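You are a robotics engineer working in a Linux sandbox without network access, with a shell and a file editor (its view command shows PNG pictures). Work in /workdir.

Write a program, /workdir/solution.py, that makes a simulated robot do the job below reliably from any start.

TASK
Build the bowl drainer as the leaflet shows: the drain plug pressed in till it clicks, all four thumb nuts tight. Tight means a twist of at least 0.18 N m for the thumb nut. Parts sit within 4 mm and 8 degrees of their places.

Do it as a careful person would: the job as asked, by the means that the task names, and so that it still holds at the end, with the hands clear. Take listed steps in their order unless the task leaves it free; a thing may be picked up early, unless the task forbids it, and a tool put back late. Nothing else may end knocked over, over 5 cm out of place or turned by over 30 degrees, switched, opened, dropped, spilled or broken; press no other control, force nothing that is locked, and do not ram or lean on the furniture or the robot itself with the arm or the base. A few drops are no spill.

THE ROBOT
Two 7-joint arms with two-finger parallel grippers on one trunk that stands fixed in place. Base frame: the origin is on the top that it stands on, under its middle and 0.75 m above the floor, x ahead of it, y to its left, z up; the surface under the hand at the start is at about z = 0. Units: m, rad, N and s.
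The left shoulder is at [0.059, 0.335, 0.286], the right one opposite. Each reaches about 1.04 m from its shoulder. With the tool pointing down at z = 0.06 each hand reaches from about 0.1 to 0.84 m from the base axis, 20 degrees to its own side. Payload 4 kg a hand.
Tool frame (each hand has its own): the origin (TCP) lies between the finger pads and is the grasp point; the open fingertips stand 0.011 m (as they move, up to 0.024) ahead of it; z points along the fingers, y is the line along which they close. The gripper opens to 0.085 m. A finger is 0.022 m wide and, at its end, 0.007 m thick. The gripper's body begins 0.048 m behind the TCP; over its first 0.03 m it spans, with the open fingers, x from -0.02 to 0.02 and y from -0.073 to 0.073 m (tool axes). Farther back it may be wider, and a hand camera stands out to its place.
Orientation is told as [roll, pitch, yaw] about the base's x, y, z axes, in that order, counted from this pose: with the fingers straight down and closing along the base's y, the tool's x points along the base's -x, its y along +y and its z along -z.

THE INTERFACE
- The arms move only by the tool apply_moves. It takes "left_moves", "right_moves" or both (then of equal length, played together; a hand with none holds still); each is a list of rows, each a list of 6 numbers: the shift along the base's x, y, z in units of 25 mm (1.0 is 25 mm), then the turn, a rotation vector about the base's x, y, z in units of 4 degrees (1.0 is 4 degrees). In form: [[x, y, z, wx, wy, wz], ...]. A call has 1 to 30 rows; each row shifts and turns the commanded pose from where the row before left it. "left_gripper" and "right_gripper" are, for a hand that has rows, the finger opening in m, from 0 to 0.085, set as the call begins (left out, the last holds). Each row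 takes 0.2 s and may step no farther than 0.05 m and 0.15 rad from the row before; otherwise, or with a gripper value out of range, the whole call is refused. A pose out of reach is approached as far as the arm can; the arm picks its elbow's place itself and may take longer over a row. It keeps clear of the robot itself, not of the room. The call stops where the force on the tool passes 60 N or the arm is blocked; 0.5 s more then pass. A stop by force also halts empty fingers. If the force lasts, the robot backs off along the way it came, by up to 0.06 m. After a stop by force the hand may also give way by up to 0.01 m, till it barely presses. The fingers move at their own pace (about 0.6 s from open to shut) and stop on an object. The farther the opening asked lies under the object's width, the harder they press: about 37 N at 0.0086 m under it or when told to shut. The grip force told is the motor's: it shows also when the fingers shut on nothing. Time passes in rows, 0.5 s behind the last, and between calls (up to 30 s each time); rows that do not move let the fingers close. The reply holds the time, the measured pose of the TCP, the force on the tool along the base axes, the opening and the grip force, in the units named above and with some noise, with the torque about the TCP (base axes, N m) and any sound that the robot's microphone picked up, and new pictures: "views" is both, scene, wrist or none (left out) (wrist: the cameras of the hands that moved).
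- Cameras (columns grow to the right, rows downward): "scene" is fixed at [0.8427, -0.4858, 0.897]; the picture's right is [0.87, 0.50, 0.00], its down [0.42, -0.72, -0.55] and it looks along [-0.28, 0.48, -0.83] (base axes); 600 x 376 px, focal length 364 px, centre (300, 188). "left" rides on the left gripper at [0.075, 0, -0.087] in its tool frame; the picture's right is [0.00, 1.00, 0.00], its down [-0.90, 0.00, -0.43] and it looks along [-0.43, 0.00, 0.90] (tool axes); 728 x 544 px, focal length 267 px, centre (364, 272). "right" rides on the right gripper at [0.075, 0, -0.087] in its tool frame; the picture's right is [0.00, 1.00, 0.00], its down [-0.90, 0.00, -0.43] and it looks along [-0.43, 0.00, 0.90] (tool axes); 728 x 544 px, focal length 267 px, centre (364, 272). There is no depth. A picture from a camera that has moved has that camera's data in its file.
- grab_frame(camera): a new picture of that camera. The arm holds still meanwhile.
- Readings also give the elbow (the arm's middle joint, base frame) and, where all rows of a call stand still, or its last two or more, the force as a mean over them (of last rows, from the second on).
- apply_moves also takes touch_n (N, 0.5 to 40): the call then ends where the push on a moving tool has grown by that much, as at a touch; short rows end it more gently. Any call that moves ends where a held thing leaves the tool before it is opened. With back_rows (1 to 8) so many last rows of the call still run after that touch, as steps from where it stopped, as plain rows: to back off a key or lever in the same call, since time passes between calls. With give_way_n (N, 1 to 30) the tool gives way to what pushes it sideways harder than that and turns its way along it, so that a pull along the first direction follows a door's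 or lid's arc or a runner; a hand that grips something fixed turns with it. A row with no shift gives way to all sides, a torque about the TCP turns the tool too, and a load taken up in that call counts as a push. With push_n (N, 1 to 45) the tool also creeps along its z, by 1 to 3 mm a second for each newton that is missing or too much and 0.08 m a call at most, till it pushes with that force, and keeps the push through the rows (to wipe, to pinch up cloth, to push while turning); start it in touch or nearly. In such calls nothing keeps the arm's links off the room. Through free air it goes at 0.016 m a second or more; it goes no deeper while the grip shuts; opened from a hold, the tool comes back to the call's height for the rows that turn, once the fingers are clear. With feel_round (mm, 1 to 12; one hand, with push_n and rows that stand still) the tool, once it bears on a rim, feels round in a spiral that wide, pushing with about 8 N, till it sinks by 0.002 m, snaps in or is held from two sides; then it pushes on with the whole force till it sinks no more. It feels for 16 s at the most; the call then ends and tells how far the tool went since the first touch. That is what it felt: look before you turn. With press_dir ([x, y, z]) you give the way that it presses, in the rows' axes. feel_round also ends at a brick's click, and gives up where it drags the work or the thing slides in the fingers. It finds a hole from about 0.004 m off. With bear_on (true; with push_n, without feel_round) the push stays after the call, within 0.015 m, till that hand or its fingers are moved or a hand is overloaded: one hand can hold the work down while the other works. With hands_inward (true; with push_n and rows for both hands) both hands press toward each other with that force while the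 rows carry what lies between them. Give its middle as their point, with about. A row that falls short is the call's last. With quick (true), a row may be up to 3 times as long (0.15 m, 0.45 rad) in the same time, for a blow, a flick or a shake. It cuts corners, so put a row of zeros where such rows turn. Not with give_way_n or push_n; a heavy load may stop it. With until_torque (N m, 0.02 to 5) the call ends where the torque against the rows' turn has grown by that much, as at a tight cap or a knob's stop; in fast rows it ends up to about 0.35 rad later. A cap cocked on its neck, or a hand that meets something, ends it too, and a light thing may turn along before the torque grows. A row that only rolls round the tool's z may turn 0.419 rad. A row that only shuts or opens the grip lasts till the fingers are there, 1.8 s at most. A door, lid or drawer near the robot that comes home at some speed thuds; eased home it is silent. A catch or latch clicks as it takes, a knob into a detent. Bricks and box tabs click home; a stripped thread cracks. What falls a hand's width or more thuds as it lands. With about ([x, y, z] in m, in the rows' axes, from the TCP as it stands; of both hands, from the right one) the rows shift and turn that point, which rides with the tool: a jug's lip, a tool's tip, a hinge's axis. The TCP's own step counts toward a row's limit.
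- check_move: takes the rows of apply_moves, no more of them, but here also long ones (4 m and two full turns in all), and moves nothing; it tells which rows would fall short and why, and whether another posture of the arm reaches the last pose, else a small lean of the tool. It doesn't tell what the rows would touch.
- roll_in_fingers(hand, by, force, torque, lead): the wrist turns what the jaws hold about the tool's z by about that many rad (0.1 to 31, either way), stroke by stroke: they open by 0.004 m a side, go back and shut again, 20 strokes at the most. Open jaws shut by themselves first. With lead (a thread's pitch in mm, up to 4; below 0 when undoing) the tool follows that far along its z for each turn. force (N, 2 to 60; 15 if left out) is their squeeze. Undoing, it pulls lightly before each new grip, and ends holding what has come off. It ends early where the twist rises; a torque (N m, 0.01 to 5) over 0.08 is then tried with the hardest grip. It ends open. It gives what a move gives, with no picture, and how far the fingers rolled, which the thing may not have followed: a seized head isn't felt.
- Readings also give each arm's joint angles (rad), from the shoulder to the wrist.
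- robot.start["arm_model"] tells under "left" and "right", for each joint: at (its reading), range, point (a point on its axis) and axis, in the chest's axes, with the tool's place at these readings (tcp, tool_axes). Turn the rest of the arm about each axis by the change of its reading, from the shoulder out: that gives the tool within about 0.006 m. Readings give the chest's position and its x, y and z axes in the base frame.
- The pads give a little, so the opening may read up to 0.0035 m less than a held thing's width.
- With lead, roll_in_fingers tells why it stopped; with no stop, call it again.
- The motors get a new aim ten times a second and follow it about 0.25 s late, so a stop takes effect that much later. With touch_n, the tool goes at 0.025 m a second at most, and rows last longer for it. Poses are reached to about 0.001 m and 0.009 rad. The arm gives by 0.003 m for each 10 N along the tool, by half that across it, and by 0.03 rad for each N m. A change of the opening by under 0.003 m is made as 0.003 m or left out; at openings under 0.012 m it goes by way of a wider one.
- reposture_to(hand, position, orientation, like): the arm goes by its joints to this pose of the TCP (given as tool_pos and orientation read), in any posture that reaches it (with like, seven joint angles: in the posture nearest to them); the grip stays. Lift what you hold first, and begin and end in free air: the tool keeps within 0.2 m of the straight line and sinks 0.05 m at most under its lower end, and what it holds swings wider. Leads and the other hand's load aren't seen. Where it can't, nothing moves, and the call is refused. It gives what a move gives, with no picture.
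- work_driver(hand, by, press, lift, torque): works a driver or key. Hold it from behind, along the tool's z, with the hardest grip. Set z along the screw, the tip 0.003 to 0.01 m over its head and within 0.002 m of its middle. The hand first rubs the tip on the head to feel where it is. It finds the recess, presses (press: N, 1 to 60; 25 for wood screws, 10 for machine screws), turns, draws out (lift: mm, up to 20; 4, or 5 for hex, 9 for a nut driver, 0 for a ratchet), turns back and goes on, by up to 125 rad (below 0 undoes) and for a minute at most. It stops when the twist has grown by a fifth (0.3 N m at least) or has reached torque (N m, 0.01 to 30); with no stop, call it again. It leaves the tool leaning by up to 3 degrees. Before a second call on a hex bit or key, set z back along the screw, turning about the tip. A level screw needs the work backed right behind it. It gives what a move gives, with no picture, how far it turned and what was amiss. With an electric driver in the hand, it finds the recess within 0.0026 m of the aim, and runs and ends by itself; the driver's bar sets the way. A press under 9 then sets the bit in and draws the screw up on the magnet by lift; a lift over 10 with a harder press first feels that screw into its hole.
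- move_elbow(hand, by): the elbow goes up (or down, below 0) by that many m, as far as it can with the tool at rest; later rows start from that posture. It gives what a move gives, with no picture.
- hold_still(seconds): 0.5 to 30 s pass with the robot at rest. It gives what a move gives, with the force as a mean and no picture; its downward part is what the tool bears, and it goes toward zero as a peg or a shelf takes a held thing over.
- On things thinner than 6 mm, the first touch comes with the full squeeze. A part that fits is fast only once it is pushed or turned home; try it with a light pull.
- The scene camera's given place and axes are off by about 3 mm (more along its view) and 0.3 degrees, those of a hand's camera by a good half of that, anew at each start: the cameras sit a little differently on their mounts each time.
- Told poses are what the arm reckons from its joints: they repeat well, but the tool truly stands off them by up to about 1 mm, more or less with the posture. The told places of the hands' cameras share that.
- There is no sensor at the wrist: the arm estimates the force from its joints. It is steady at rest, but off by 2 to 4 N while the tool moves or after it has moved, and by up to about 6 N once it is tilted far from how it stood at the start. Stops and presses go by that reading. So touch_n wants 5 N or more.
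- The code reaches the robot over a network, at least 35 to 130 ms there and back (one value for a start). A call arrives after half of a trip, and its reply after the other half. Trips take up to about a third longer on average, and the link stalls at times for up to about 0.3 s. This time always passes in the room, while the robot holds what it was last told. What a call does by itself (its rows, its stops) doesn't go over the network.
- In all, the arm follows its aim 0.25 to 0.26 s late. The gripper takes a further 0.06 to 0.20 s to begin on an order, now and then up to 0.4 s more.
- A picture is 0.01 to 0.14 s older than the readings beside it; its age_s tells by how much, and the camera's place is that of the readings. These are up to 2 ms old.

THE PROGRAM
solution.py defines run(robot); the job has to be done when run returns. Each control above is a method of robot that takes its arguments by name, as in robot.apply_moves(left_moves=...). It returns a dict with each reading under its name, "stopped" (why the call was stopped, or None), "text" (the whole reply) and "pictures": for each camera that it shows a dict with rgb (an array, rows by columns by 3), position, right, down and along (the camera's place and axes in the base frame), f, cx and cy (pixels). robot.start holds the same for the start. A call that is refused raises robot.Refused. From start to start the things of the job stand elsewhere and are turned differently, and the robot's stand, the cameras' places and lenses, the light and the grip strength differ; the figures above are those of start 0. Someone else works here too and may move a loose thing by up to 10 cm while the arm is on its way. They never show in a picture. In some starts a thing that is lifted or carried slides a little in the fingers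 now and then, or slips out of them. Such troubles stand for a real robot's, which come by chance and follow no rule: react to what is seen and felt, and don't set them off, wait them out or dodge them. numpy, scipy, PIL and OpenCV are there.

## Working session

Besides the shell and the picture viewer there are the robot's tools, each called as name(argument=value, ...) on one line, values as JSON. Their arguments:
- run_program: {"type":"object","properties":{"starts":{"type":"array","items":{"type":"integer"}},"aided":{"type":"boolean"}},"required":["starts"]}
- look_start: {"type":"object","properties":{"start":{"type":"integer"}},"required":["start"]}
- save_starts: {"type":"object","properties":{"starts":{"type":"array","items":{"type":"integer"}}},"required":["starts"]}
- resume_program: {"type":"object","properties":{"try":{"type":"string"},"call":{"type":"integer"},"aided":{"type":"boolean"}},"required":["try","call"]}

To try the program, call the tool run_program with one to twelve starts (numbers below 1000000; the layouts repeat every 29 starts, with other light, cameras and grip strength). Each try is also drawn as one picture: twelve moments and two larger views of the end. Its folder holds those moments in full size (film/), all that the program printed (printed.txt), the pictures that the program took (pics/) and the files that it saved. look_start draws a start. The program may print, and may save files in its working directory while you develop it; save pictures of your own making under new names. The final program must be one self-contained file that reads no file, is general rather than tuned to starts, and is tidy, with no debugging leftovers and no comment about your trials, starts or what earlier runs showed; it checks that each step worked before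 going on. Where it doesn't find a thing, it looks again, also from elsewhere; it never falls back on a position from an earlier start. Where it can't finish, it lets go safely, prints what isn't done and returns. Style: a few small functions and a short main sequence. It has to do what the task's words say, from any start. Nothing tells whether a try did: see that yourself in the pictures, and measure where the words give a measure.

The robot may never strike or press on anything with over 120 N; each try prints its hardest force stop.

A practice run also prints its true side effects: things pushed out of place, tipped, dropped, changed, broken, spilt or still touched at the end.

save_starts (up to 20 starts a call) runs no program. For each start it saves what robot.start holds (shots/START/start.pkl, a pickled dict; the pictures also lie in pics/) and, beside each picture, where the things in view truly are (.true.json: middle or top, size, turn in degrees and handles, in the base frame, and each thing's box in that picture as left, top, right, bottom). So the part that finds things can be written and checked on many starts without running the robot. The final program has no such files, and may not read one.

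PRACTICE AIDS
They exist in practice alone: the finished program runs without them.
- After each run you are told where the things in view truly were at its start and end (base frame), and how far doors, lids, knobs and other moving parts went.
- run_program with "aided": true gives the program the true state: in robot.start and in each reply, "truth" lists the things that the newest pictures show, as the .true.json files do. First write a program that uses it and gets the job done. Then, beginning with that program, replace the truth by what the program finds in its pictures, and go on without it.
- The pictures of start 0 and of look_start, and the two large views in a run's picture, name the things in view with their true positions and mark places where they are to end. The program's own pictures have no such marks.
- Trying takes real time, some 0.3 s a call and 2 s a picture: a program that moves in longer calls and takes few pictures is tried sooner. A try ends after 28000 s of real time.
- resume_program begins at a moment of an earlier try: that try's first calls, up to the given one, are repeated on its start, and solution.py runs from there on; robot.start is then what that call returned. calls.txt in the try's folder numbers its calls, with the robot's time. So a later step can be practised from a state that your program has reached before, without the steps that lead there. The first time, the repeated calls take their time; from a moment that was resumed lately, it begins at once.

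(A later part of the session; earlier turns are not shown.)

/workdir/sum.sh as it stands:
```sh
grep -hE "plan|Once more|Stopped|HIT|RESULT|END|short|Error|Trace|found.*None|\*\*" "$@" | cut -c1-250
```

```bash
cd /workdir; sed 's/ q\[.*//; s/stops so far: 1, the hardest at 68 N//' runs/017_start31351/printed.txt | cut -c1-190 | sed -n 18,260p; for f in v/p*.txt; do echo $f; sh sum.sh $f | grep -v plan; done 2>/dev/null | tail -40
```

```text
   find wire shelf [(0.82, [445, -346, 14], 0), (0.66, [436, -366, 12], 0), (0.67, [453, -326, 13], 0), (0.6, [462, -306, 13], 0), (0.58, [427, -386, 12], 0), (0.51, [418, -407, 12], 0), (0.
   plan wire shelf 0.62 right 
#11 t495.2 [4.5+4.2s] apply {'right_moves': 6, 'right_gripper': 0.085}   @ p[447, -348, 60]
#12 t496.4 [0.0+2.4s] apply {'right_moves': 3, 'views': 'wrist'}   @ p[448, -347, 59]
   relocate wire shelf q0.79 d[ 0.7 -0.2 -0.1] r[-0.3  0.1  0. ] err [ 0.4 -0.2  1.4] tilt 0/0
#13 t498.4 [0.7+1.4s] apply {'right_moves': 1, 'right_gripper': 0.062}   @ p[448, -348, 60]
#14 t500.4 [0.0+1.6s] apply {'right_moves': 7, 'touch_n': 9}   @ p[448, -348, 31]
#15 t502.1 [0.0+3.0s] apply {'right_moves': 1, 'right_gripper': 0.038}   @ p[448, -347, 31]
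#16 t506.3 [0.2+4.8s] apply {'right_moves': 17}   @ p[469, -84, 208]
#17 t507.5 [0.0+8.9s] apply {'right_moves': 3, 'views': 'wrist'}   @ p[469, -86, 208]
   load q0.58 d[ 0.4 -0.1 -0.1] r[ 0.3  0.3 -0.1] err [0.4 0.1 1.4] tilt 0/0
   load q0.58 d[ 0.4 -0.1 -0. ] r[ 0.3  0.4 -0.1] err [0.4 0.1 1.4] tilt 0/0
   tray drip tray q0.64 d[-0.2 -0.6  0. ] r[-0.1 -0.  -0.1] err [-0.8  0.5  0.1] tilt 0/0
#18 t508.7 [0.2+1.4s] apply {'right_moves': 2}   @ p[469, -85, 195]
#19 t512.3 [0.0+5.6s] apply {'right_moves': 15, 'touch_n': 7}   @ p[469, -85, 157]
   lowered d[0.4 0.1 0.3] r[ 0.2 -0.3 -0.1] F [-1.4  0.1  5.4] M [ 130. -420.  250.] gap 46.2 j7 -0.63
#20 t513.9 [0.0+3.4s] apply {'right_moves': 5, 'push_n': 15}   @ p[469, -84, 157]
   pressed d[1.1 0.9 0.3] r[ 0.2 -0.3 -0.1] F [-1.8 -1.1 13.7] M [ -30. -190.  190.] gap 46.2 j7 -0.63
#21 t516.1 [0.0+4.7s] apply {'right_moves': 2, 'right_gripper': 0.0572, 'views': 'wrist'}   @ p[469, -84, 157]
#22 t517.8 [0.1+2.5s] apply {'right_moves': 5, 'views': 'wrist'}   @ p[468, -85, 192]
   tray drip tray q0.65 d[0.3 0.5 0.1] r[-0.   0.1  0. ] err [-0.5  0.9  0.2] tilt 0/0
   inspect wire shelf q0.64 d[0.9 0.5 0.3] r[ 0.2 -0.5 -0.2] err [0.  0.7 1.4] tilt 0/0
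DEV DONE
===== fall side rail (25, 5, 15) real 81 call 22
   plan side rail 1.12 left 
#23 t524.6 [1.5+5.0s] apply {'right_moves': 24}   @ p[408, -614, 359]
#24 t525.6 [0.0+1.1s] apply {'right_moves': 2}   @ p[408, -615, 361]
#25 t533.0 [0.2+5.5s] apply {'left_moves': 30, 'left_gripper': 0.085}   @ p[607, 108, 136]
#26 t534.6 [0.0+1.3s] apply {'left_moves': 5, 'left_gripper': 0.085}   @ p[641, 20, 135]
#27 t536.0 [0.0+1.2s] move_ {'hand': 'left', 'by': 0.025}   @ p[641, 20, 136]
#28 t537.8 [0.0+9.7s] apply {'left_moves': 6, 'views': 'wrist'}   @ p[642, 21, 60]
   relocate side rail q0.79 d[ 0.2 -0.1 -0.1] r[0.  0.  0.1] err [-0.3  0.5 -1.6] tilt 0/0
#29 t539.3 [0.2+1.2s] apply {'left_moves': 1, 'left_gripper': 0.03}   @ p[642, 20, 60]
#30 t541.3 [0.0+1.7s] apply {'left_moves': 7, 'touch_n': 9}   @ p[641, 21, 31]
#31 t542.5 [0.0+1.9s] apply {'left_moves': 1, 'left_gripper': 0.0055}   @ p[641, 21, 32]
#32 t546.4 [0.1+5.2s] apply {'left_moves': 16}   @ p[464, 21, 211]
#33 t547.6 [0.0+2.7s] apply {'left_moves': 3, 'views': 'wrist'}   @ p[464, 20, 211]
   load q0.59 d[0.1 0.  0.1] r[ 0.   0.3 -0. ] err [-0.6  0.6 -1.1] tilt 0/0
   load q0.63 d[ 1.2  0.  -2.6] r[ 0.   2.1 -0. ] err [0.3 0.6 1.5] tilt 2/0
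   tray drip tray q0.61 d[ 0.1  0.1 -0.4] r[0.1 0.1 0. ] err [-0.3  1.  -0.2] tilt 0/0
#34 t549.2 [0.2+2.1s] apply {'left_moves': 4}   @ p[463, -6, 226]
#35 t551.0 [0.0+1.8s] apply {'left_moves': 4, 'left_gripper': 0.0344}   @ p[463, -6, 226]
===== side rail real 124 call 35
#36 t552.7 [0.1+1.4s] apply {'left_moves': 3, 'left_gripper': 0.085}   @ p[429, -6, 187]
#37 t553.9 [0.0+2.6s] apply {'left_moves': 3, 'views': 'wrist'}   @ p[429, -6, 186]
   find side rail [(0.42, [357, 111, 11], 30), (0.35, [359, 113, 13], 90), (0.51, [355, 88, 7], 90), (0.53, [357, 81, 11], 38), (0.37, [359, 112, 13], 90), (0.45, [387, -106, 13], 90), (0.45
#38 t558.3 [3.0+3.5s] apply {'left_moves': 4, 'left_gripper': 0.085}   @ p[377, -50, 208]
#39 t559.5 [0.0+2.8s] apply {'left_moves': 3, 'views': 'wrist'}   @ p[376, -50, 186]
   find side rail [(0.43, [354, 88, 6], 0), (0.35, [366, -146, 12], 11), (0.39, [356, 88, 8], 90), (0.42, [358, 72, 12], 98), (0.33, [365, -88, 11], 11), (0.31, [366, -72, 13], 84), (0.38, [
#40 t566.5 [5.2+4.7s] apply {'left_moves': 5, 'left_gripper': 0.085}   @ p[507, -50, 197]
#41 t567.7 [0.0+2.1s] apply {'left_moves': 3, 'views': 'wrist'}   @ p[506, -50, 186]
   find side rail []
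#42 t574.2 [0.7+4.9s] apply {'left_moves': 25}   @ p[410, 614, 361]
#43 t575.9 [0.0+1.3s] move_ {'hand': 'left', 'by': 0.0254}   @ p[410, 614, 361]
#44 t576.9 [0.0+0.9s] apply {'left_moves': 2}   @ p[410, 615, 360]
#45 t584.0 [0.1+5.1s] apply {'right_moves': 30, 'right_gripper': 0.085}   @ p[482, -298, 302]
#46 t587.2 [0.0+2.7s] apply {'right_moves': 13, 'right_gripper': 0.085}   @ p[514, -157, 276]
#47 t588.6 [0.0+1.0s] move_ {'hand': 'right', 'by': 0.0257}   @ p[513, -157, 276]
#48 t589.8 [0.0+9.1s] apply {'right_moves': 3, 'views': 'wrist'}   @ p[515, -159, 276]
#49 t590.9 [0.1+0.9s] move_ {'hand': 'right', 'by': 0.0153}   @ p[515, -159, 276]
#50 t592.3 [0.0+1.1s] apply {'right_moves': 4, 'right_gripper': 0.085}   @ p[463, -80, 276]
#51 t593.5 [0.0+2.2s] apply {'right_moves': 3, 'views': 'wrist'}   @ p[463, -80, 276]
#52 t595.0 [0.1+1.2s] apply {'right_moves': 4, 'right_gripper': 0.085}   @ p[512, 20, 275]
#53 t596.2 [0.0+2.3s] apply {'right_moves': 3, 'views': 'wrist'}   @ p[512, 21, 276]
   rack side rail 0 [(0.54, [44, 1, 150], 91), (0.35, [101, 82, 115], 72), (0.34, [163, 106, 21], 88), (0.34, [69, 71, 169], 97)]
   rack side rail 0.3 [(0.54, [44, 1, 150], 91), (0.44, [85, 70, 167], 97), (0.36, [73, 70, 167], 80), (0.35, [101, 82, 115], 72)]
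   rack side rail 0.6 [(0.54, [44, 1, 150], 91), (0.44, [85, 70, 167], 97), (0.42, [132, 95, 62], 101), (0.37, [3, 69, 195], 84)]
#54 t628.0 [32.7+23.6s] apply {'right_moves': 5, 'right_gripper': 0.085}   @ p[445, 90, 183]
#55 t629.3 [0.0+2.0s] move_ {'hand': 'right', 'by': 0.0219}   @ p[446, 89, 183]
#56 t630.5 [0.0+10.9s] apply {'right_moves': 3, 'views': 'wrist'}   @ p[447, 90, 174]
   find side rail [(0.33, [354, 80, 7], 2), (0.32, [354, 70, 7], 2), (0.38, [355, 45, 13], 90), (0.42, [355, -4, 13], 90), (0.34, [354, 83, 12], 0), (0.38, [355, 45, 13], 90), (0.36, [354, 4
#57 t640.7 [6.9+9.8s] apply {'right_moves': 13, 'right_gripper': 0.085}   @ p[541, 56, 174]
#58 t641.9 [0.0+13.0s] apply {'right_moves': 3, 'views': 'wrist'}   @ p[541, 56, 174]
   find side rail [(0.31, [355, 46, 14], 90), (0.33, [351, 71, 12], 90), (0.36, [355, 3, 13], 90), (0.34, [355, -4, 13], 90)]
#59 t651.0 [6.5+8.8s] apply {'right_moves': 10, 'right_gripper': 0.085}   @ p[411, -226, 208]
#60 t652.4 [0.0+10.2s] apply {'right_moves': 4, 'views': 'wrist'}   @ p[412, -224, 174]
   find side rail [(0.46, [355, -132, 13], 90), (0.45, [354, -131, 6], 0), (0.47, [356, -171, 13], 90), (0.44, [355, -154, 13], 90), (0.47, [355, -127, 13], 90), (0.43, [354, -173, 7], 90), 
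#61 t663.6 [9.5+9.1s] apply {'right_moves': 5, 'right_gripper': 0.085}   @ p[541, -224, 188]
#62 t664.8 [0.0+3.0s] apply {'right_moves': 3, 'views': 'wrist'}   @ p[541, -225, 174]
   find side rail [(0.51, [355, -130, 12], 0), (0.47, [356, -174, 12], 0), (0.47, [356, -174, 12], 0), (0.51, [355, -130, 12], 0), (0.43, [356, -154, 12], 0), (0.46, [355, -124, 12], 0)]
#63 t676.0 [8.6+9.0s] apply {'right_moves': 10, 'right_gripper': 0.085}   @ p[641, -67, 207]
#64 t677.4 [0.0+11.6s] apply {'right_moves': 4, 'views': 'wrist'}   @ p[642, -68, 174]
   find side rail [(0.37, [689, 15, 7], 90), (0.31, [718, 5, 7], 90), (0.36, [689, 62, 7], 90), (0.36, [689, 18, 7], 90), (0.36, [689, 34, 7], 90), (0.37, [689, 45, 7], 90), (0.36, [689, 48,
#65 t681.5 [2.5+3.8s] apply {'right_moves': 5, 'right_gripper': 0.085}   @ p[599, 48, 157]
#66 t682.7 [0.0+12.7s] apply {'right_moves': 3, 'views': 'wrist'}   @ p[597, 48, 155]
   find side rail [(0.32, [689, 110, 11], 97), (0.32, [689, 0, 10], 97), (0.3, [689, 48, 11], 83), (0.31, [689, 33, 7], 90), (0.3, [689, 2, 7], 90)]
#67 t689.4 [4.4+5.3s] apply {'right_moves': 8, 'right_gripper': 0.085}   @ p[395, 199, 174]
#68 t690.7 [0.0+2.6s] apply {'right_moves': 3, 'views': 'wrist'}   @ p[395, 200, 174]
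   find side rail [(0.38, [355, 97, 14], 75), (0.4, [354, 86, 11], 30), (0.37, [357, 168, 12], 7), (0.33, [357, 103, 13], 82)]
#69 t702.0 [4.7+11.2s] apply {'right_moves': 30}   @ p[406, -562, 348]
#70 t703.0 [0.0+1.5s] apply {'right_moves': 2}   @ p[406, -616, 360]
#71 t705.4 [0.0+1.9s] move_ {'hand': 'right', 'by': 0.0532}   @ p[406, -616, 360]
#72 t706.4 [0.0+0.9s] apply {'right_moves': 2}   @ p[408, -615, 360]
#73 t713.1 [0.1+6.2s] apply {'left_moves': 30, 'left_gripper': 0.085}   @ p[520, 360, 232]
#74 t716.3 [0.0+4.1s] apply {'left_moves': 13, 'left_gripper': 0.085}   @ p[569, 246, 174]
#75 t718.0 [0.0+2.1s] move_ {'hand': 'left', 'by': 0.0408}   @ p[569, 246, 175]
#76 t719.2 [0.0+2.6s] apply {'left_moves': 3, 'views': 'wrist'}   @ p[572, 247, 174]
   find side rail [(0.44, [355, 96, 12], 75), (0.38, [356, 134, 7], 85), (0.37, [354, 135, 11], 72), (0.42, [355, 89, 14], 9), (0.4, [355, 114, 13], 12), (0.39, [355, 122, 13], 12), (0.35, [
DEV STUCK DEV long search
===== fall side rail (0, 0, 0) real 429 call 76
   plan side rail 2.29 left 
#77 t727.1 [5.4+7.9s] apply {'left_moves': 9, 'left_gripper': 0.085}   @ p[594, 46, 185]
#78 t728.3 [0.0+11.4s] apply {'left_moves': 3, 'views': 'wrist'}   @ p[594, 45, 186]
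   relocate side rail q0.70 d[-0.  -0.3  0.5] r[ 0. -0.  0.] err [-0.4  0.2 -1.1] tilt 0/0
#79 t729.7 [0.1+1.4s] apply {'left_moves': 1, 'left_gripper': 0.03}   @ p[594, 45, 186]
#80 t736.3 [0.0+8.3s] apply {'left_moves': 30, 'touch_n': 9}   @ p[594, 45, 39]
#81 t737.3 [0.0+1.3s] apply {'left_moves': 2, 'touch_n': 9}   @ p[595, 45, 34]
#82 t738.5 [0.0+2.8s] apply {'left_moves': 1, 'left_gripper': 0.0055}   @ p[595, 46, 35]
#83 t742.8 [0.1+7.0s] apply {'left_moves': 18}   @ p[438, 19, 214]
#84 t744.0 [0.0+12.5s] apply {'left_moves': 3, 'views': 'wrist'}   @ p[439, 19, 212]
   load q0.69 d[-0.3  0.1 -0.1] r[0.  0.3 0.1] err [-0.2  0.7 -0.5] tilt 0/0
   load q0.71 d[-0.4  0.  -0.5] r[0.  0.8 0.1] err [-0.3  0.7 -0. ] tilt 0/0
   tray drip tray q0.55 d[ 0.1  0.7 -0.3] r[ 0. -0. -0.] err [-0.7  1.5 -0.4] tilt 0/0
#85 t745.8 [0.2+3.0s] apply {'left_moves': 4, 'left_gripper': 0.0344}   @ p[439, 20, 213]
===== side rail real 486 call 85
#86 t747.5 [0.1+2.3s] apply {'left_moves': 3, 'left_gripper': 0.085}   @ p[404, 19, 186]
#87 t748.7 [0.0+3.1s] apply {'left_moves': 3, 'views': 'wrist'}   @ p[404, 20, 186]
   find side rail [(0.52, [357, 111, 13], 90), (0.52, [357, 111, 13], 90), (0.43, [354, 131, 6], 0), (0.44, [357, 132, 13], 90), (0.52, [357, 111, 13], 90), (0.58, [357, 78, 13], 90), (0.58,
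Once more, as no way to take the side rail to its place.
===== side rail real 501 call 87
#88 t760.2 [10.1+14.3s] apply {'left_moves': 4, 'left_gripper': 0.085}   @ p[323, 79, 187]
#89 t761.4 [0.0+3.4s] apply {'left_moves': 3, 'views': 'wrist'}   @ p[323, 77, 174]
   find side rail [(0.41, [354, -18, 10], 64), (0.4, [356, -40, 7], 90), (0.42, [354, 4, 11], 68), (0.39, [356, -65, 7], 90), (0.44, [356, 88, 7], 92), (0.4, [356, -51, 7], 90), (0.41, [354,
#90 t767.1 [4.0+6.7s] apply {'left_moves': 5, 'left_gripper': 0.085}   @ p[382, 107, 174]
#91 t768.3 [0.0+3.1s] apply {'left_moves': 3, 'views': 'wrist'}   @ p[382, 107, 174]
   find side rail [(0.41, [356, 83, 14], 90), (0.42, [354, 88, 8], 18), (0.42, [354, 88, 8], 17), (0.44, [354, 50, 8], 63), (0.44, [354, 40, 8], 18), (0.43, [356, 41, 14], 90), (0.43, [357, 
#92 t774.8 [4.9+7.8s] apply {'left_moves': 5, 'left_gripper': 0.085}   @ p[393, -20, 186]
#93 t776.0 [0.0+13.3s] apply {'left_moves': 3, 'views': 'wrist'}   @ p[394, -20, 184]
   find side rail [(0.44, [356, -151, 13], 90), (0.33, [354, -42, 9], 65), (0.4, [354, 53, 8], 21), (0.41, [354, 53, 8], 21), (0.49, [356, -177, 13], 90), (0.35, [356, -40, 14], 90), (0.41, 
#94 t790.7 [8.1+16.3s] apply {'left_moves': 30}   @ p[409, 574, 348]
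#95 t791.7 [0.0+1.9s] apply {'left_moves': 2}   @ p[410, 616, 361]
#96 t793.6 [0.0+2.5s] move_ {'hand': 'left', 'by': 0.0345}   @ p[410, 616, 360]
#97 t794.6 [0.0+1.3s] apply {'left_moves': 2}   @ p[410, 615, 360]
#98 t801.3 [0.1+8.9s] apply {'right_moves': 30, 'right_gripper': 0.085}   @ p[481, -299, 302]
#99 t804.5 [0.0+3.5s] apply {'right_moves': 13, 'right_gripper': 0.085}   @ p[513, -157, 276]
#100 t806.0 [0.0+1.5s] move_ {'hand': 'right', 'by': 0.0262}   @ p[513, -158, 276]
#101 t807.2 [0.0+10.1s] apply {'right_moves': 3, 'views': 'wrist'}   @ p[514, -159, 275]
#102 t808.8 [0.1+1.9s] apply {'right_moves': 4, 'right_gripper': 0.085}   @ p[462, -80, 275]
#103 t810.0 [0.0+2.5s] apply {'right_moves': 3, 'views': 'wrist'}   @ p[463, -80, 276]
#104 t812.3 [0.1+2.0s] apply {'right_moves': 4, 'right_gripper': 0.085}   @ p[512, 21, 276]
#105 t814.2 [0.0+2.8s] apply {'right_moves': 3, 'views': 'wrist'}   @ p[511, 22, 274]
   rack side rail 0 [(0.73, [71, 0, 150], 1), (0.73, [71, 0, 150], 1), (0.73, [71, 0, 150], 1), (0.59, [44, 1, 150], 90)]
   plan side rail 0.05 right 
#106 t825.9 [7.0+9.0s] apply {'right_moves': 20, 'right_gripper': 0.085}   @ p[466, 19, 207]
#107 t827.0 [0.0+2.3s] apply {'right_moves': 3, 'views': 'wrist'}   @ p[464, 21, 184]
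   relocate side rail q0.75 d[  -1.3   18.1 -130.7] r[89.1  0.7 -0.3] err [  -2.1   11.6 -137.7] tilt 90/0
Once more, as the side rail lies otherwise than it seemed.
===== side rail real 642 call 107
Once more, as no way to take the side rail to its place.
===== side rail real 647 call 107
#108 t834.4 [5.7+5.8s] apply {'right_moves': 5, 'right_gripper': 0.085}   @ p[433, 15, 183]
#109 t835.6 [0.0+2.6s] apply {'right_moves': 3, 'views': 'wrist'}   @ p[434, 15, 184]
   find side rail [(0.39, [357, 121, 13], 90), (0.39, [357, 133, 13], 90), (0.62, [356, 82, 12], 41), (0.52, [354, 88, 8], 90), (0.48, [355, 114, 10], 41), (0.41, [355, 145, 10], 39), (0.49,
#110 t840.4 [3.2+4.2s] apply {'right_moves': 5, 'right_gripper': 0.085}   @ p[394, 61, 183]
#111 t841.6 [0.0+2.6s] apply {'right_moves': 3, 'views': 'wrist'}   @ p[395, 59, 175]
   find side rail [(0.51, [353, 82, 8], 35), (0.49, [357, 87, 13], 95), (0.46, [357, 86, 12], 99), (0.41, [353, 47, 7], 32), (0.39, [354, 36, 8], 30), (0.37, [357, 62, 13], 90), (0.38, [354,
#112 t850.2 [6.8+6.1s] apply {'right_moves': 6, 'right_gripper': 0.085}   @ p[524, 60, 207]
#113 t851.6 [0.0+2.4s] apply {'right_moves': 4, 'views': 'wrist'}   @ p[524, 60, 174]
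   find side rail [(0.38, [357, 88, 13], 90), (0.5, [353, 89, 7], 33), (0.33, [357, 60, 13], 90), (0.39, [353, 48, 8], 31), (0.34, [357, 136, 13], 90), (0.37, [354, 36, 8], 29), (0.36, [355,
#114 t862.3 [7.5+7.0s] apply {'right_moves': 9, 'right_gripper': 0.085}   @ p[487, -167, 276]
#115 t863.5 [0.0+8.7s] apply {'right_moves': 3, 'views': 'wrist'}   @ p[487, -167, 276]
#116 t865.1 [0.1+1.3s] apply {'right_moves': 4, 'right_gripper': 0.085}   @ p[435, -88, 276]
#117 t867.1 [0.0+2.7s] apply {'right_moves': 3, 'views': 'wrist'}   @ p[435, -89, 276]
#118 t868.5 [0.1+1.4s] apply {'right_moves': 4, 'right_gripper': 0.085}   @ p[484, 13, 275]
#119 t869.7 [0.0+2.3s] apply {'right_moves': 3, 'views': 'wrist'}   @ p[484, 13, 275]
   rack side rail 0 [(0.7, [71, 0, 150], 0), (0.7, [71, 0, 150], 0), (0.42, [129, 80, 71], 110), (0.4, [141, 79, 71], 108)]
   plan side rail 0.05 right 
#120 t880.0 [7.8+8.0s] apply {'right_moves': 9, 'right_gripper': 0.085}   @ p[464, 20, 199]
#121 t881.2 [0.0+2.8s] apply {'right_moves': 3, 'views': 'wrist'}   @ p[464, 21, 183]
   relocate side rail q0.72 d[   3.7    8.2 -137.6] r[ 0.1  0.1 -0. ] err [   3.2    7.9 -138.6] tilt 0/0
Once more, as the side rail lies otherwise than it seemed.
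===== side rail real 731 call 121
Once more, as no way to take the side rail to its place.
DEV STUCK the same step went wrong too often
===== fall thumb nut (0, 0, 0) real 926 call 121
   plan thumb nut 0.31 left 
#122 t916.8 [197.7+25.0s] apply {'right_moves': 25}   @ p[409, -614, 360]
#123 t918.7 [0.0+1.6s] move_ {'hand': 'right', 'by': 0.0333}   @ p[409, -614, 360]
#124 t919.7 [0.0+0.9s] apply {'right_moves': 2}   @ p[408, -615, 360]
#125 t925.2 [0.1+4.4s] apply {'left_moves': 23, 'left_gripper': 0.085}   @ p[509, 386, 63]
#126 t926.4 [0.0+8.5s] apply {'left_moves': 3, 'views': 'wrist'}   @ p[508, 387, 48]
   relocate thumb nut q0.73 d[0.1 0.5 0.4] r[-0.   0.  -2.6] err [-60.2 -11.8   4.6] tilt 0/8
#127 t928.3 [0.6+1.5s] apply {'left_moves': 1, 'left_gripper': 0.04}   @ p[510, 387, 48]
#128 t929.7 [0.0+1.1s] apply {'left_moves': 4, 'touch_n': 9}   @ p[510, 387, 35]
#129 t930.9 [0.0+1.2s] apply {'left_moves': 1, 'left_gripper': 0.0162}   @ p[510, 387, 35]
#130 t935.3 [0.1+4.9s] apply {'left_moves': 18}   @ p[528, 20, 214]
#131 t936.5 [0.0+2.6s] apply {'left_moves': 3, 'views': 'wrist'}   @ p[528, 21, 212]
   load q0.71 d[-0.5 -0.1  0.2] r[ 0.1  0.2 -0.1] err [  38.1 -175.9  176.5] tilt 0/0
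   load q0.76 d[-1.7 -0.2  2.4] r[0.3 1.7 0. ] err [  36.7 -175.3  174.3] tilt 2/0
   tray drip tray q0.60 d[ 0.3  0.3 -0.7] r[ 0.1 -0.   0.1] err [-0.6  0.8 -0.8] tilt 0/0
#132 t938.2 [0.2+1.7s] apply {'left_moves': 4, 'left_gripper': 0.0455}   @ p[528, 21, 212]
===== pick out thumb nut real 982 call 132
#133 t941.4 [0.2+2.3s] apply {'left_moves': 10, 'left_gripper': 0.085}   @ p[529, 65, 186]
#134 t942.9 [0.0+1.1s] move_ {'hand': 'left', 'by': 0.0286}   @ p[528, 65, 186]
#135 t944.5 [0.0+2.6s] apply {'left_moves': 5, 'views': 'wrist'}   @ p[529, 65, 134]
   find thumb nut []
#136 t951.5 [5.4+4.5s] apply {'left_moves': 3, 'left_gripper': 0.085}   @ p[541, 134, 134]
#137 t953.5 [0.0+2.5s] apply {'left_moves': 3, 'views': 'wrist'}   @ p[542, 134, 114]
   find thumb nut []
#138 t962.6 [5.4+6.2s] apply {'left_moves': 16, 'left_gripper': 0.085}   @ p[586, -50, 190]
#139 t964.0 [0.0+1.1s] move_ {'hand': 'left', 'by': 0.0266}   @ p[585, -50, 190]
#140 t965.8 [0.0+2.5s] apply {'left_moves': 6, 'views': 'wrist'}   @ p[585, -50, 112]
   find thumb nut []
#141 t976.7 [4.2+7.5s] apply {'left_moves': 30}   @ p[488, 320, 250]
#142 t981.3 [0.0+3.9s] apply {'left_moves': 20}   @ p[410, 616, 360]
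#143 t983.3 [0.0+1.7s] move_ {'hand': 'left', 'by': 0.0394}   @ p[411, 616, 360]
#144 t984.3 [0.0+0.9s] apply {'left_moves': 2}   @ p[409, 616, 360]
#145 t991.1 [0.2+4.8s] apply {'right_moves': 30, 'right_gripper': 0.085}   @ p[480, -301, 299]
#146 t994.2 [0.0+2.3s] apply {'right_moves': 13, 'right_gripper': 0.085}   @ p[513, -161, 271]
#147 t995.6 [0.0+1.0s] move_ {'hand': 'right', 'by': 0.024}   @ p[513, -161, 272]
#148 t996.8 [0.0+2.1s] apply {'right_moves': 3, 'views': 'wrist'}   @ p[514, -160, 274]
#149 t998.5 [0.1+1.3s] apply {'right_moves': 4, 'right_gripper': 0.085}   @ p[463, -80, 274]
#150 t999.7 [0.0+2.2s] apply {'right_moves': 3, 'views': 'wrist'}   @ p[463, -81, 274]
#151 t1000.8 [0.1+1.0s] move_ {'hand': 'right', 'by': 0.015}   @ p[462, -81, 274]
#152 t1002.2 [0.0+1.2s] apply {'right_moves': 4, 'right_gripper': 0.085}   @ p[512, 20, 274]
#153 t1003.4 [0.0+2.1s] apply {'right_moves': 3, 'views': 'wrist'}   @ p[511, 20, 274]
   rack thumb nut 0 [(0.75, [70, -64, 170], 3), (0.75, [70, -64, 170], 3), (0.75, [70, -64, 170], 3), (0.75, [70, -64, 170], 3)]
   plan thumb nut 0.01 right 
#154 t1013.8 [6.4+6.8s] apply {'right_moves': 17, 'right_gripper': 0.085}   @ p[528, 21, 194]
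#155 t1015.0 [0.0+2.1s] apply {'right_moves': 3, 'views': 'wrist'}   @ p[529, 20, 193]
   relocate thumb nut q0.73 d[1.  0.1 0.1] r[ 0.9 -5.  -0.9] err [  38.3 -176.2  156.6] tilt 2/0
#156 t1017.0 [0.7+1.5s] apply {'right_moves': 1, 'right_gripper': 0.04}   @ p[528, 20, 193]
#157 t1018.0 [0.0+1.0s] apply {'right_moves': 2, 'touch_n': 9}   @ p[528, 21, 191]
#158 t1019.7 [0.0+3.0s] apply {'right_moves': 1, 'right_gripper': 0.0162}   @ p[528, 21, 192]
#159 t1022.1 [0.1+7.0s] apply {'right_moves': 9} stopped in row 9 (right hand): the force on the tool passed its limit at 68 N (the readings are from after the stop)  @ p[608, -25, 180]
Once more, as the right arm was stopped: stopped in row 9 (right hand): the force on the tool passed its limit at 68 N (the readings are from after the stop); the commanded pose is now the m
#160 t1023.7 [0.0+3.3s] apply {'right_moves': 4}   @ p[527, 21, 213]
#161 t1024.8 [0.0+2.7s] apply {'right_moves': 3, 'views': 'wrist'}   @ p[528, 21, 213]
   load q0.09 d[ 0.6 -0.5  0.1] r[-0.1  0.1 -0. ] err [  38.8 -175.4  177.3] tilt 2/0
   load q0.14 d[ 0.1 -0.   1.3] r[ 0.2 11.1 -0.1] err [  37.2 -176.7  175.8] tilt 13/0
#162 t1031.1 [0.1+8.2s] apply {'right_moves': 30, 'touch_n': 6} stopped in row 28 (right hand): the force on the tool changed by as much as was asked  @ p[529, 21, 141]
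#163 t1032.1 [0.0+3.0s] apply {'right_moves': 1, 'right_gripper': 0.0358}   @ p[529, 22, 141]
#164 t1033.9 [0.0+4.6s] apply {'right_moves': 6, 'views': 'wrist'}   @ p[528, 20, 191]
===== pick out thumb nut real 1103 call 164
   plan thumb nut 0.03 right 
#165 t1037.5 [1.2+2.7s] apply {'right_moves': 7, 'right_gripper': 0.085}   @ p[528, 21, 186]
#166 t1038.9 [0.0+2.5s] apply {'right_moves': 4, 'views': 'wrist'}   @ p[528, 22, 149]
   relocate thumb nut q0.45 d[ -14.2    6.1 -100.7] r[ 43.1 -29.  147.3] err [  28.7 -173.     2.9] tilt 40/0
Once more, as the thumb nut lies otherwise than it seemed.
===== pick out thumb nut real 1111 call 166
Once more, as no way to take the thumb nut to its place.
DEV STUCK the same step went wrong too often
===== fall thumb nut (30, 20, 8) real 1161 call 166
Once more, as no way to take the wire hoop to its place.
Once more, as no way to take the wire hoop to its place.
Once more, as no way to take the wire hoop to its place.
Once more, as no way to take the wire hoop to its place.
Once more, as no way to take the wire hoop to its place.
Once more, as no way to take the wire hoop to its place.
Once more, as no way to take the wire hoop to its place.
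Once more, as no way to take the wire hoop to its place.
Once more, as no way to take the wire hoop to its place.
Once more, as no way to take the wire hoop to its place.
Once more, as no way to take the wire hoop to its place.
Once more, as no way to take the wire hoop to its place.
Once more, as no way to take the wire hoop to its place.
Stopped, as the same step went wrong too often. Not fitted: wire hoop, drain plug, spoon holder, cross divider, rack leg, wire shelf, side rail, thumb nut.
END real 118 in calls 17 calls 119 pics 39
RESULT 21 sim 237 real 118 unseated ['wire shelf', 'spoon holder', 'wire hoop', 'rack leg', 'rack leg', 'rack leg', 'rack leg', 'side rail', 'side rail', 'thumb nut', 'thumb nut', 'thumb nut', 'thumb nut', 'cross divider', 'drain plug'] hits Counter(
v/p25.txt
#4 t13.3 [0.1+0.0s] apply {'right_moves': 30, 'right_gripper': 0.085}  row fell short 0.53 1.20 -3.57 
#5 t14.6 [0.0+0.0s] apply {'right_moves': 1, 'right_gripper': 0.085}  row fell short 0.52 1.17 -3.55 
   short d[-223.1   -1.6   67.3] r[  17.5  -15.  -134.5] F [0 0 0] M [0 0 0] gap 85.0 j7 -3.05
** dropped side rail [ 686.2 -124.4    6. ] 1.0
Once more, as the side rail slipped out of the fingers.
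END real 99 in calls 29 calls 277 pics 78
RESULT 25 sim 977 real 99 unseated [] hits Counter({'row fell short 0.53 1.20 -3.57': 1, 'row fell short 0.52 1.17 -3.55': 1})
v/p3.txt
** dropped wire hoop [481.7  45.   14.3] -0.09270114407450372
Once more, as the wire hoop slipped out of the fingers.
** HIT hand-ground
** dropped thumb nut [593.   12.9   6.1] 0.9999721856132362
Once more, as the thumb nut slipped out of the fingers.
END real 148 in calls 46 calls 282 pics 80
RESULT 3 sim 1016 real 148 unseated [] hits Counter({'hand-ground(touch)': 1})
v/p8.txt
#4 t13.3 [0.1+0.0s] apply {'right_moves': 30, 'right_gripper': 0.085}  row fell short 0.52 1.31 -3.55 
#5 t14.6 [0.0+0.0s] apply {'right_moves': 2, 'right_gripper': 0.085}  row fell short 0.51 1.28 -3.53 
   short d[-275.5   -2.2   57.8] r[  17.6  -14.7 -134. ] F [0 0 0] M [0 0 0] gap 85.0 j7 -3.05
** dropped side rail [642.3 -47.4   6. ] 0.9999999999999999
Once more, as the side rail slipped out of the fingers.
END real 126 in calls 39 calls 264 pics 75
RESULT 8 sim 963 real 126 unseated [] hits Counter({'row fell short 0.52 1.31 -3.55': 1, 'row fell short 0.51 1.28 -3.53': 1})
```

View /workdir/runs/017_start31351/film.png

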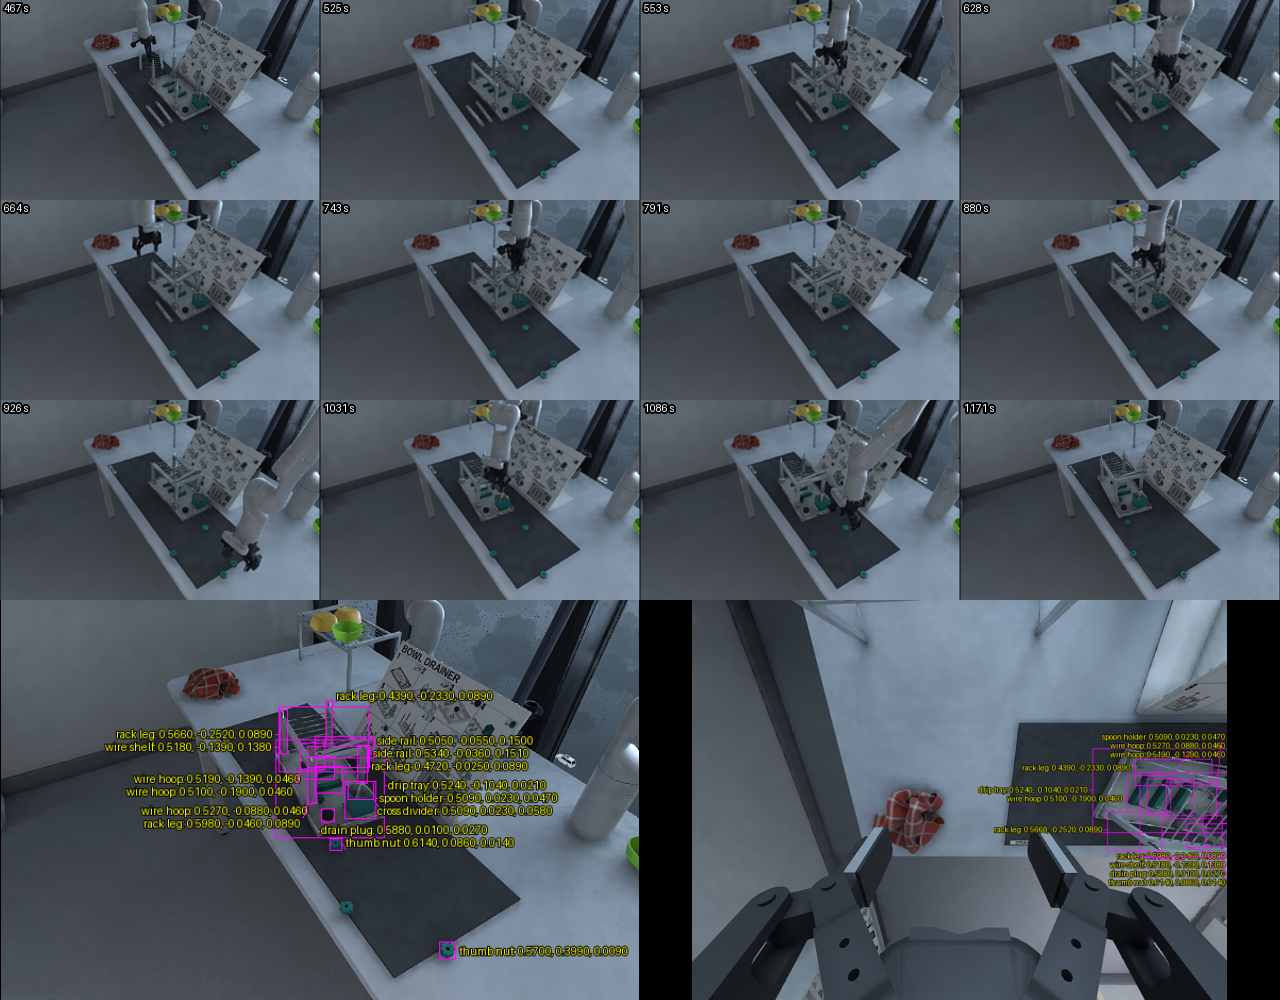

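```bash
cd /workdir && sed 's/ q\[.*//' runs/017_start31351/printed.txt | cut -c1-250 | sed -n 2,18p; head -5 runs/017_start31351/calls.txt; sed -n 183,190p runs/017_start31351/calls.txt | cut -c1-250;  sed -n 183,190p runs/016_start31351/calls.txt | cut -c1-250; for n in 12 21; do echo == $n; grep -vE "^#|   load|   tray" v/p$n.txt | cut -c1-220 | grep -v "find " | head -40; done
```

```text
===== wire shelf real 0 call 0
#1 t470.9 [0.1+1.4s] apply {'right_moves': 3, 'right_gripper': 0.085}   @ p[417, -329, 235]
#2 t472.1 [0.0+8.5s] apply {'right_moves': 3, 'views': 'wrist'}   @ p[417, -328, 237]
   find wire shelf [(0.83, [446, -345, 14], 0), (0.66, [437, -365, 13], 0), (0.68, [455, -324, 13], 0), (0.61, [464, -304, 13], 0), (0.59, [428, -385, 12], 0), (0.63, [437, -365, 14], 0), (0.51, [419, -405, 12], 0)]
   plan wire shelf 0.54 right 
#3 t477.2 [3.2+3.3s] apply {'right_moves': 6, 'right_gripper': 0.085}   @ p[448, -346, 60]
#4 t478.4 [0.0+2.0s] apply {'right_moves': 3, 'views': 'wrist'}   @ p[449, -346, 61]
   relocate wire shelf q0.79 d[ 0.6 -0.3 -0.8] r[-0.3  0.1  0. ] err [0.4 0.2 1.1] tilt 0/0
#5 t480.4 [0.7+1.4s] apply {'right_moves': 1, 'right_gripper': 0.062}   @ p[449, -345, 61]
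#6 t482.4 [0.0+1.9s] apply {'right_moves': 7, 'touch_n': 9}   @ p[449, -346, 31]
#7 t484.1 [0.0+2.8s] apply {'right_moves': 1, 'right_gripper': 0.038}   @ p[449, -346, 31]
#8 t485.5 [0.2+1.9s] apply {'right_moves': 17} stopped in row 4 (right hand): the held thing left the tool  @ p[449, -347, 105]
Once more, as the wire shelf slipped out of the fingers.
===== wire shelf real 27 call 8
#9 t487.7 [0.1+1.7s] apply {'right_moves': 5, 'right_gripper': 0.085}   @ p[427, -334, 236]
#10 t488.9 [0.0+2.4s] apply {'right_moves': 3, 'views': 'wrist'}   @ p[428, -334, 235]
   find wire shelf [(0.82, [445, -346, 14], 0), (0.66, [436, -366, 12], 0), (0.67, [453, -326, 13], 0), (0.6, [462, -306, 13], 0), (0.58, [427, -386, 12], 0), (0.51, [418, -407, 12], 0), (0.62, [436, -366, 13], 0)]
1 8.9 s apply_moves
2 12.7 s apply_moves
3 13.7 s apply_moves
4 15.7 s move_elbow
5 22.4 s apply_moves
183 463.5 s apply_moves
184 465.5 s apply_moves
185 467.2 s apply_moves
186 469.4 s apply_moves
187 470.9 s apply_moves
188 472.1 s apply_moves
189 477.2 s apply_moves
190 478.4 s apply_moves
183 463.5 s apply_moves
184 465.5 s apply_moves
185 467.2 s apply_moves
186 471.2 s apply_moves
187 472.9 s apply_moves
188 474.1 s apply_moves
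189 493.8 s apply_moves
190 495.0 s apply_moves
== 12
   leaflet [-54.9 195.9] -3.0
   mat [ 581.4 -125.6    0. ] 135.0
   found drip tray [ 539. -168.   21.] err [-0.  0.  0.] tilt 0/0
   found wire shelf [ 751.  -394.9   11.9] err [0.  0.1 0.3] tilt 0/0
   found spoon holder [526.9 170.9  39.2] err [-0.1 -0.1  0. ] tilt 0/11
   found wire hoop [327.  -20.2  40.1] err [ 0.  -0.2  0.2] tilt 0/0
   found wire hoop [290.8  16.   40. ] err [-0.2 -0.   0.1] tilt 0/0
   found wire hoop [362.1 -54.9  40.1] err [0.1 0.1 0.2] tilt 0/0
   found rack leg [ 757.3 -131.8   12.7] err [0.3 0.2 0.1] tilt 90/90
   found rack leg [ 887.3 -290.8   12.6] err [0.3 0.2 0. ] tilt 90/90
   found rack leg [ 723.  -164.9   12.7] err [0.  0.1 0.1] tilt 90/90
   found rack leg [ 851.9 -325.9   12.9] err [-0.1  0.1  0.3] tilt 90/90
   found side rail [617.    8.   12.4] err [ 0.  0. -0.] tilt 0/0
   found side rail [583.  -25.   12.6] err [ 0.  -0.   0.1] tilt 0/0
   found thumb nut [496.   52.   14.1] err [ 0.  -0.   0.1] tilt 0/0
   found thumb nut [427.6  67.3  14.1] err [ 0.  -0.   0.1] tilt 0/0
   found thumb nut [438.5 176.3  14.2] err [0.  0.  0.2] tilt 0/0
   found thumb nut [374.1  40.   14.1] err [ 0.1 -0.   0.1] tilt 0/0
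   found cross divider [448.  227.9  47.8] err [-0.  -0.1 -0. ] tilt 0/0
   found drain plug [332.   93.9  16.4] err [ 0.  -0.1  0. ] tilt 0/0
===== wire hoop real 52 call 20
   plan wire hoop 2.06 right 
   relocate wire hoop q0.91 d[ 0.3  0.2 -0. ] r[ 0.   0.  -0.1] err [0.2 0.2 0.1] tilt 0/0
** dropped wire hoop [375.2  93.3  43.8] -0.15204699236257688
Once more, as the wire hoop slipped out of the fingers.
===== wire hoop real 53 call 26
   plan wire hoop 2.58 right 
   relocate wire hoop q0.90 d[-0.1 -0.1 -0.3] r[-0.   0.   0.1] err [-0.   0.  -0.1] tilt 0/0
   lowered d[ 0.  -0.1  0.3] r[ 0. -0.  0.] F [0 0 0] M [0 0 0] gap 13.6 j7 0.36
   pressed d[ 0.  -0.1  0.3] r[ 0. -0.  0.] F [0 0 0] M [0 0 0] gap 13.6 j7 0.36
   inspect wire hoop q0.81 d[-0.4 -0.4 -0.8] r[0.  0.  0.1] err [-0.4 -0.4 -0.8] tilt 0/0
===== wire hoop real 58 call 40
   plan wire hoop 1.07 right 
   relocate wire hoop q0.90 d[-0.1  0.2 -0. ] r[ 0.  -0.  -0.1] err [-0.   0.   0.2] tilt 0/0
   lowered d[-0.   0.   0.2] r[-0.  0.  0.] F [0 0 0] M [0 0 0] gap 13.6 j7 0.54
   pressed d[-0.   0.   0.2] r[-0.  0.  0.] F [0 0 0] M [0 0 0] gap 13.6 j7 0.54
   inspect wire hoop q0.82 d[-0.   0.   0.2] r[-0.   0.1  0.1] err [0.1 0.1 0.3] tilt 0/0
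===== wire hoop real 61 call 52
   plan wire hoop 6.03 left relay
   relocate wire hoop q0.83 d[0.9 0.3 0.4] r[ 0.  -0.   0.4] err [1.5 1.  1. ] tilt 96/99
== 21
   leaflet [ 15. 193.] -0.0
   mat [471.9  50.    0. ] 90.0
   found drip tray [412.   50.1  21. ] err [-0.   0.1  0. ] tilt 0/0
   found wire shelf [ 375.1 -318.9   11.8] err [0.1 0.1 0.1] tilt 0/0
   found spoon holder [464.  272.   40.7] err [ 0.   0.  -0.1] tilt 0/0
   found wire hoop [367.1 305.1  40. ] err [0.1 0.1 0.1] tilt 0/0
   found wire hoop [367.1 355.   40.1] err [ 0.1 -0.   0.2] tilt 0/0
   found wire hoop [367.1 255.   40. ] err [0.1 0.  0. ] tilt 0/0
   found rack leg [592.1 -78.   12.6] err [ 0.1  0.  -0. ] tilt 90/90
   found rack leg [ 572.2 -283.    12.7] err [0.2 0.  0.1] tilt 90/90
   found rack leg [544.1 -78.   12.7] err [ 0.1 -0.   0.1] tilt 90/90
   found rack leg [ 521.9 -282.9   12.9] err [-0.1  0.1  0.3] tilt 90/90
   found side rail [592.2 120.1  12.3] err [ 0.2  0.1 -0.1] tilt 0/0
   found side rail [544.  120.   12.5] err [0.  0.  0.1] tilt 0/0
   found thumb nut [524.7 498.3  11.8] err [-0.3 -0.7  1.2] tilt 33/31
   found thumb nut [560.  243.   14.1] err [ 0.  -0.   0.1] tilt 0/0
   found thumb nut [612.  290.9  14. ] err [ 0.1  0.  -0. ] tilt 0/0
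   found thumb nut [566.2 287.6  14.1] err [ 0.  -0.   0.1] tilt 0/0
   found cross divider [515.  408.1  48. ] err [-0.   0.1  0.1] tilt 0/0
   found drain plug [453.  340.   16.5] err [-0.  -0.   0.1] tilt 0/0
===== wire hoop real 55 call 22
   plan wire hoop 2.71 right 
   relocate wire hoop q0.91 d[ 0.1 -0.   0.3] r[-0.   0.   0.1] err [0.1 0.  0.3] tilt 0/0
   lowered d[-0.  -0.   0.3] r[ 0.  0. -0.] F [0 0 0] M [0 0 0] gap 13.7 j7 -0.68
   pressed d[-0.  -0.   0.3] r[ 0.  0. -0.] F [0 0 0] M [0 0 0] gap 13.7 j7 -0.68
   inspect wire hoop q0.87 d[-0.6  0.1 -1. ] r[0.1 0.4 0.1] err [-0.3  0.  -0.9] tilt 0/0
===== wire hoop real 57 call 36
   plan wire hoop 4.48 right 
   relocate wire hoop q0.92 d[-0.5  0.  -0.3] r[ 0.   0.  -0.1] err [-0.4  0.1 -0.2] tilt 0/0
** dropped wire hoop [359.2 250.1  44.5] -0.16716099120503272
Once more, as the wire hoop slipped out of the fingers.
===== wire hoop real 58 call 42
   plan wire hoop 3.61 left 
   relocate wire hoop q0.89 d[ 0.1  0.  -0. ] r[0.  0.  0.1] err [0.1 0.  0.1] tilt 0/0
** dropped wire hoop [606.1 203.5  44.8] -0.28455208909772955
Once more, as the wire hoop slipped out of the fingers.
===== wire hoop real 66 call 55
   plan wire hoop 20.51 right relay
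   relocate wire hoop q0.84 d[ 0.9 -0.1  0.2] r[-0.5  1.2 -0.1] err [ 0.1 -0.1  0.8] tilt 100/100
===== wire hoop real 81 call 71
```

```bash
cd /workdir; grep -vE "^#|   load|   tray|   found" v/p21.txt | cut -c1-260 | sed -n 17,48p; grep -E "RESULT|Once|\*\*|hoop [0-9]" v/p12.txt | cut -c1-200; grep -n "def backed_off" -A5 src/g_arm.py; grep -n "def between" -A10 src/*.py
```

```text
   inspect wire hoop q0.87 d[-0.6  0.1 -1. ] r[0.1 0.4 0.1] err [-0.3  0.  -0.9] tilt 0/0
===== wire hoop real 57 call 36
   plan wire hoop 4.48 right 
   relocate wire hoop q0.92 d[-0.5  0.  -0.3] r[ 0.   0.  -0.1] err [-0.4  0.1 -0.2] tilt 0/0
** dropped wire hoop [359.2 250.1  44.5] -0.16716099120503272
Once more, as the wire hoop slipped out of the fingers.
===== wire hoop real 58 call 42
   find wire hoop [(0.37, [313, 231, 40], 96)]
   find wire hoop [(0.68, [389, 264, 40], 98)]
   plan wire hoop 3.61 left 
   relocate wire hoop q0.89 d[ 0.1  0.  -0. ] r[0.  0.  0.1] err [0.1 0.  0.1] tilt 0/0
** dropped wire hoop [606.1 203.5  44.8] -0.28455208909772955
Once more, as the wire hoop slipped out of the fingers.
===== wire hoop real 66 call 55
   find wire hoop [(0.75, [637, 193, 35], 106)]
   plan wire hoop 20.51 right relay
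   relocate wire hoop q0.84 d[ 0.9 -0.1  0.2] r[-0.5  1.2 -0.1] err [ 0.1 -0.1  0.8] tilt 100/100
===== wire hoop real 81 call 71
   plan wire hoop 7.18 right relay
   relocate wire hoop q0.92 d[-0.5 -0.3  0. ] r[0.  0.  0.3] err [-0.2  0.2  0.5] tilt 94/96
===== wire hoop real 86 call 81
   plan wire hoop 0.5 right 
   relocate wire hoop q0.92 d[-0.1  0.7 -0.2] r[ 0.   0.  -0.2] err [-0.2  0.1 -0.3] tilt 0/0
   lowered d[0.1 0.  0.3] r[ 0. -0.  0.] F [0 0 0] M [0 0 0] gap 13.6 j7 -0.76
   pressed d[ 0.1  0.  -0.2] r[ 0. -0.  0.] F [0 0 0] M [0 0 0] gap 13.6 j7 -0.76
   inspect wire hoop q0.86 d[-0.4  0.  -0.5] r[-0.1  0.4 -0.1] err [-0.1  0.1 -0.4] tilt 0/0
===== wire hoop real 88 call 93
Once more, as no way to take the wire hoop to its place.
===== wire hoop real 89 call 93
   find wire hoop [(0.72, [637, 193, 36], 106)]
Once more, as no way to take the wire hoop to its place.
===== wire hoop real 92 call 95
   plan wire hoop 2.06 right 
** dropped wire hoop [375.2  93.3  43.8] -0.15204699236257688
Once more, as the wire hoop slipped out of the fingers.
   plan wire hoop 2.58 right 
   plan wire hoop 1.07 right 
   plan wire hoop 6.03 left relay
   plan wire hoop 1.56 right 
** dropped thumb nut [592.2 -32.    6. ] 1.0
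Once more, as the thumb nut slipped out of the fingers.
** dropped thumb nut [568.1  54.5   6. ] 1.0
Once more, as the thumb nut slipped out of the fingers.
RESULT 12 sim 1038 real 129 unseated [] hits Counter({'inner': 1})
29:def backed_off(tool):
30-    """The pose from which the fingers slide onto a part that they take aslant, one under the other."""
31-    return shifted(tool, -tool[:3, 2] * 0.05 * abs(tool[2, 1]))
32-
33-
34-def between(first, second, step, rolls=0):
src/g_arm.py:34:def between(first, second, step, rolls=0):
src/g_arm.py-35-    """Tool poses from the first (left out) to the second, with so many whole rolls on the way."""
src/g_arm.py-36-    swing = unit(np.cross(first[:3, 2], second[:3, 2])) * angle(first[:3, 2], second[:3, 2])
src/g_arm.py-37-    roll = heading((rot(swing) @ first[:3, :3]).T @ second[:3, :3]) + 2 * np.pi * rolls
src/g_arm.py-38-    turn = np.hypot(np.linalg.norm(swing), roll)
src/g_arm.py-39-    count = int(np.ceil(max(apart(first, second) / step, turn / min(0.14, 8 * step), 0.1)))
src/g_arm.py-40-    return [pose(first[:3, 3] + share * (second - first)[:3, 3], rot(swing * share) @ first[:3, :3] @ rot(UP * roll * share))
src/g_arm.py-41-            for share in np.arange(1, count + 1) / count]
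src/g_arm.py-42-
src/g_arm.py-43-
src/g_arm.py-44-class Arm:
```

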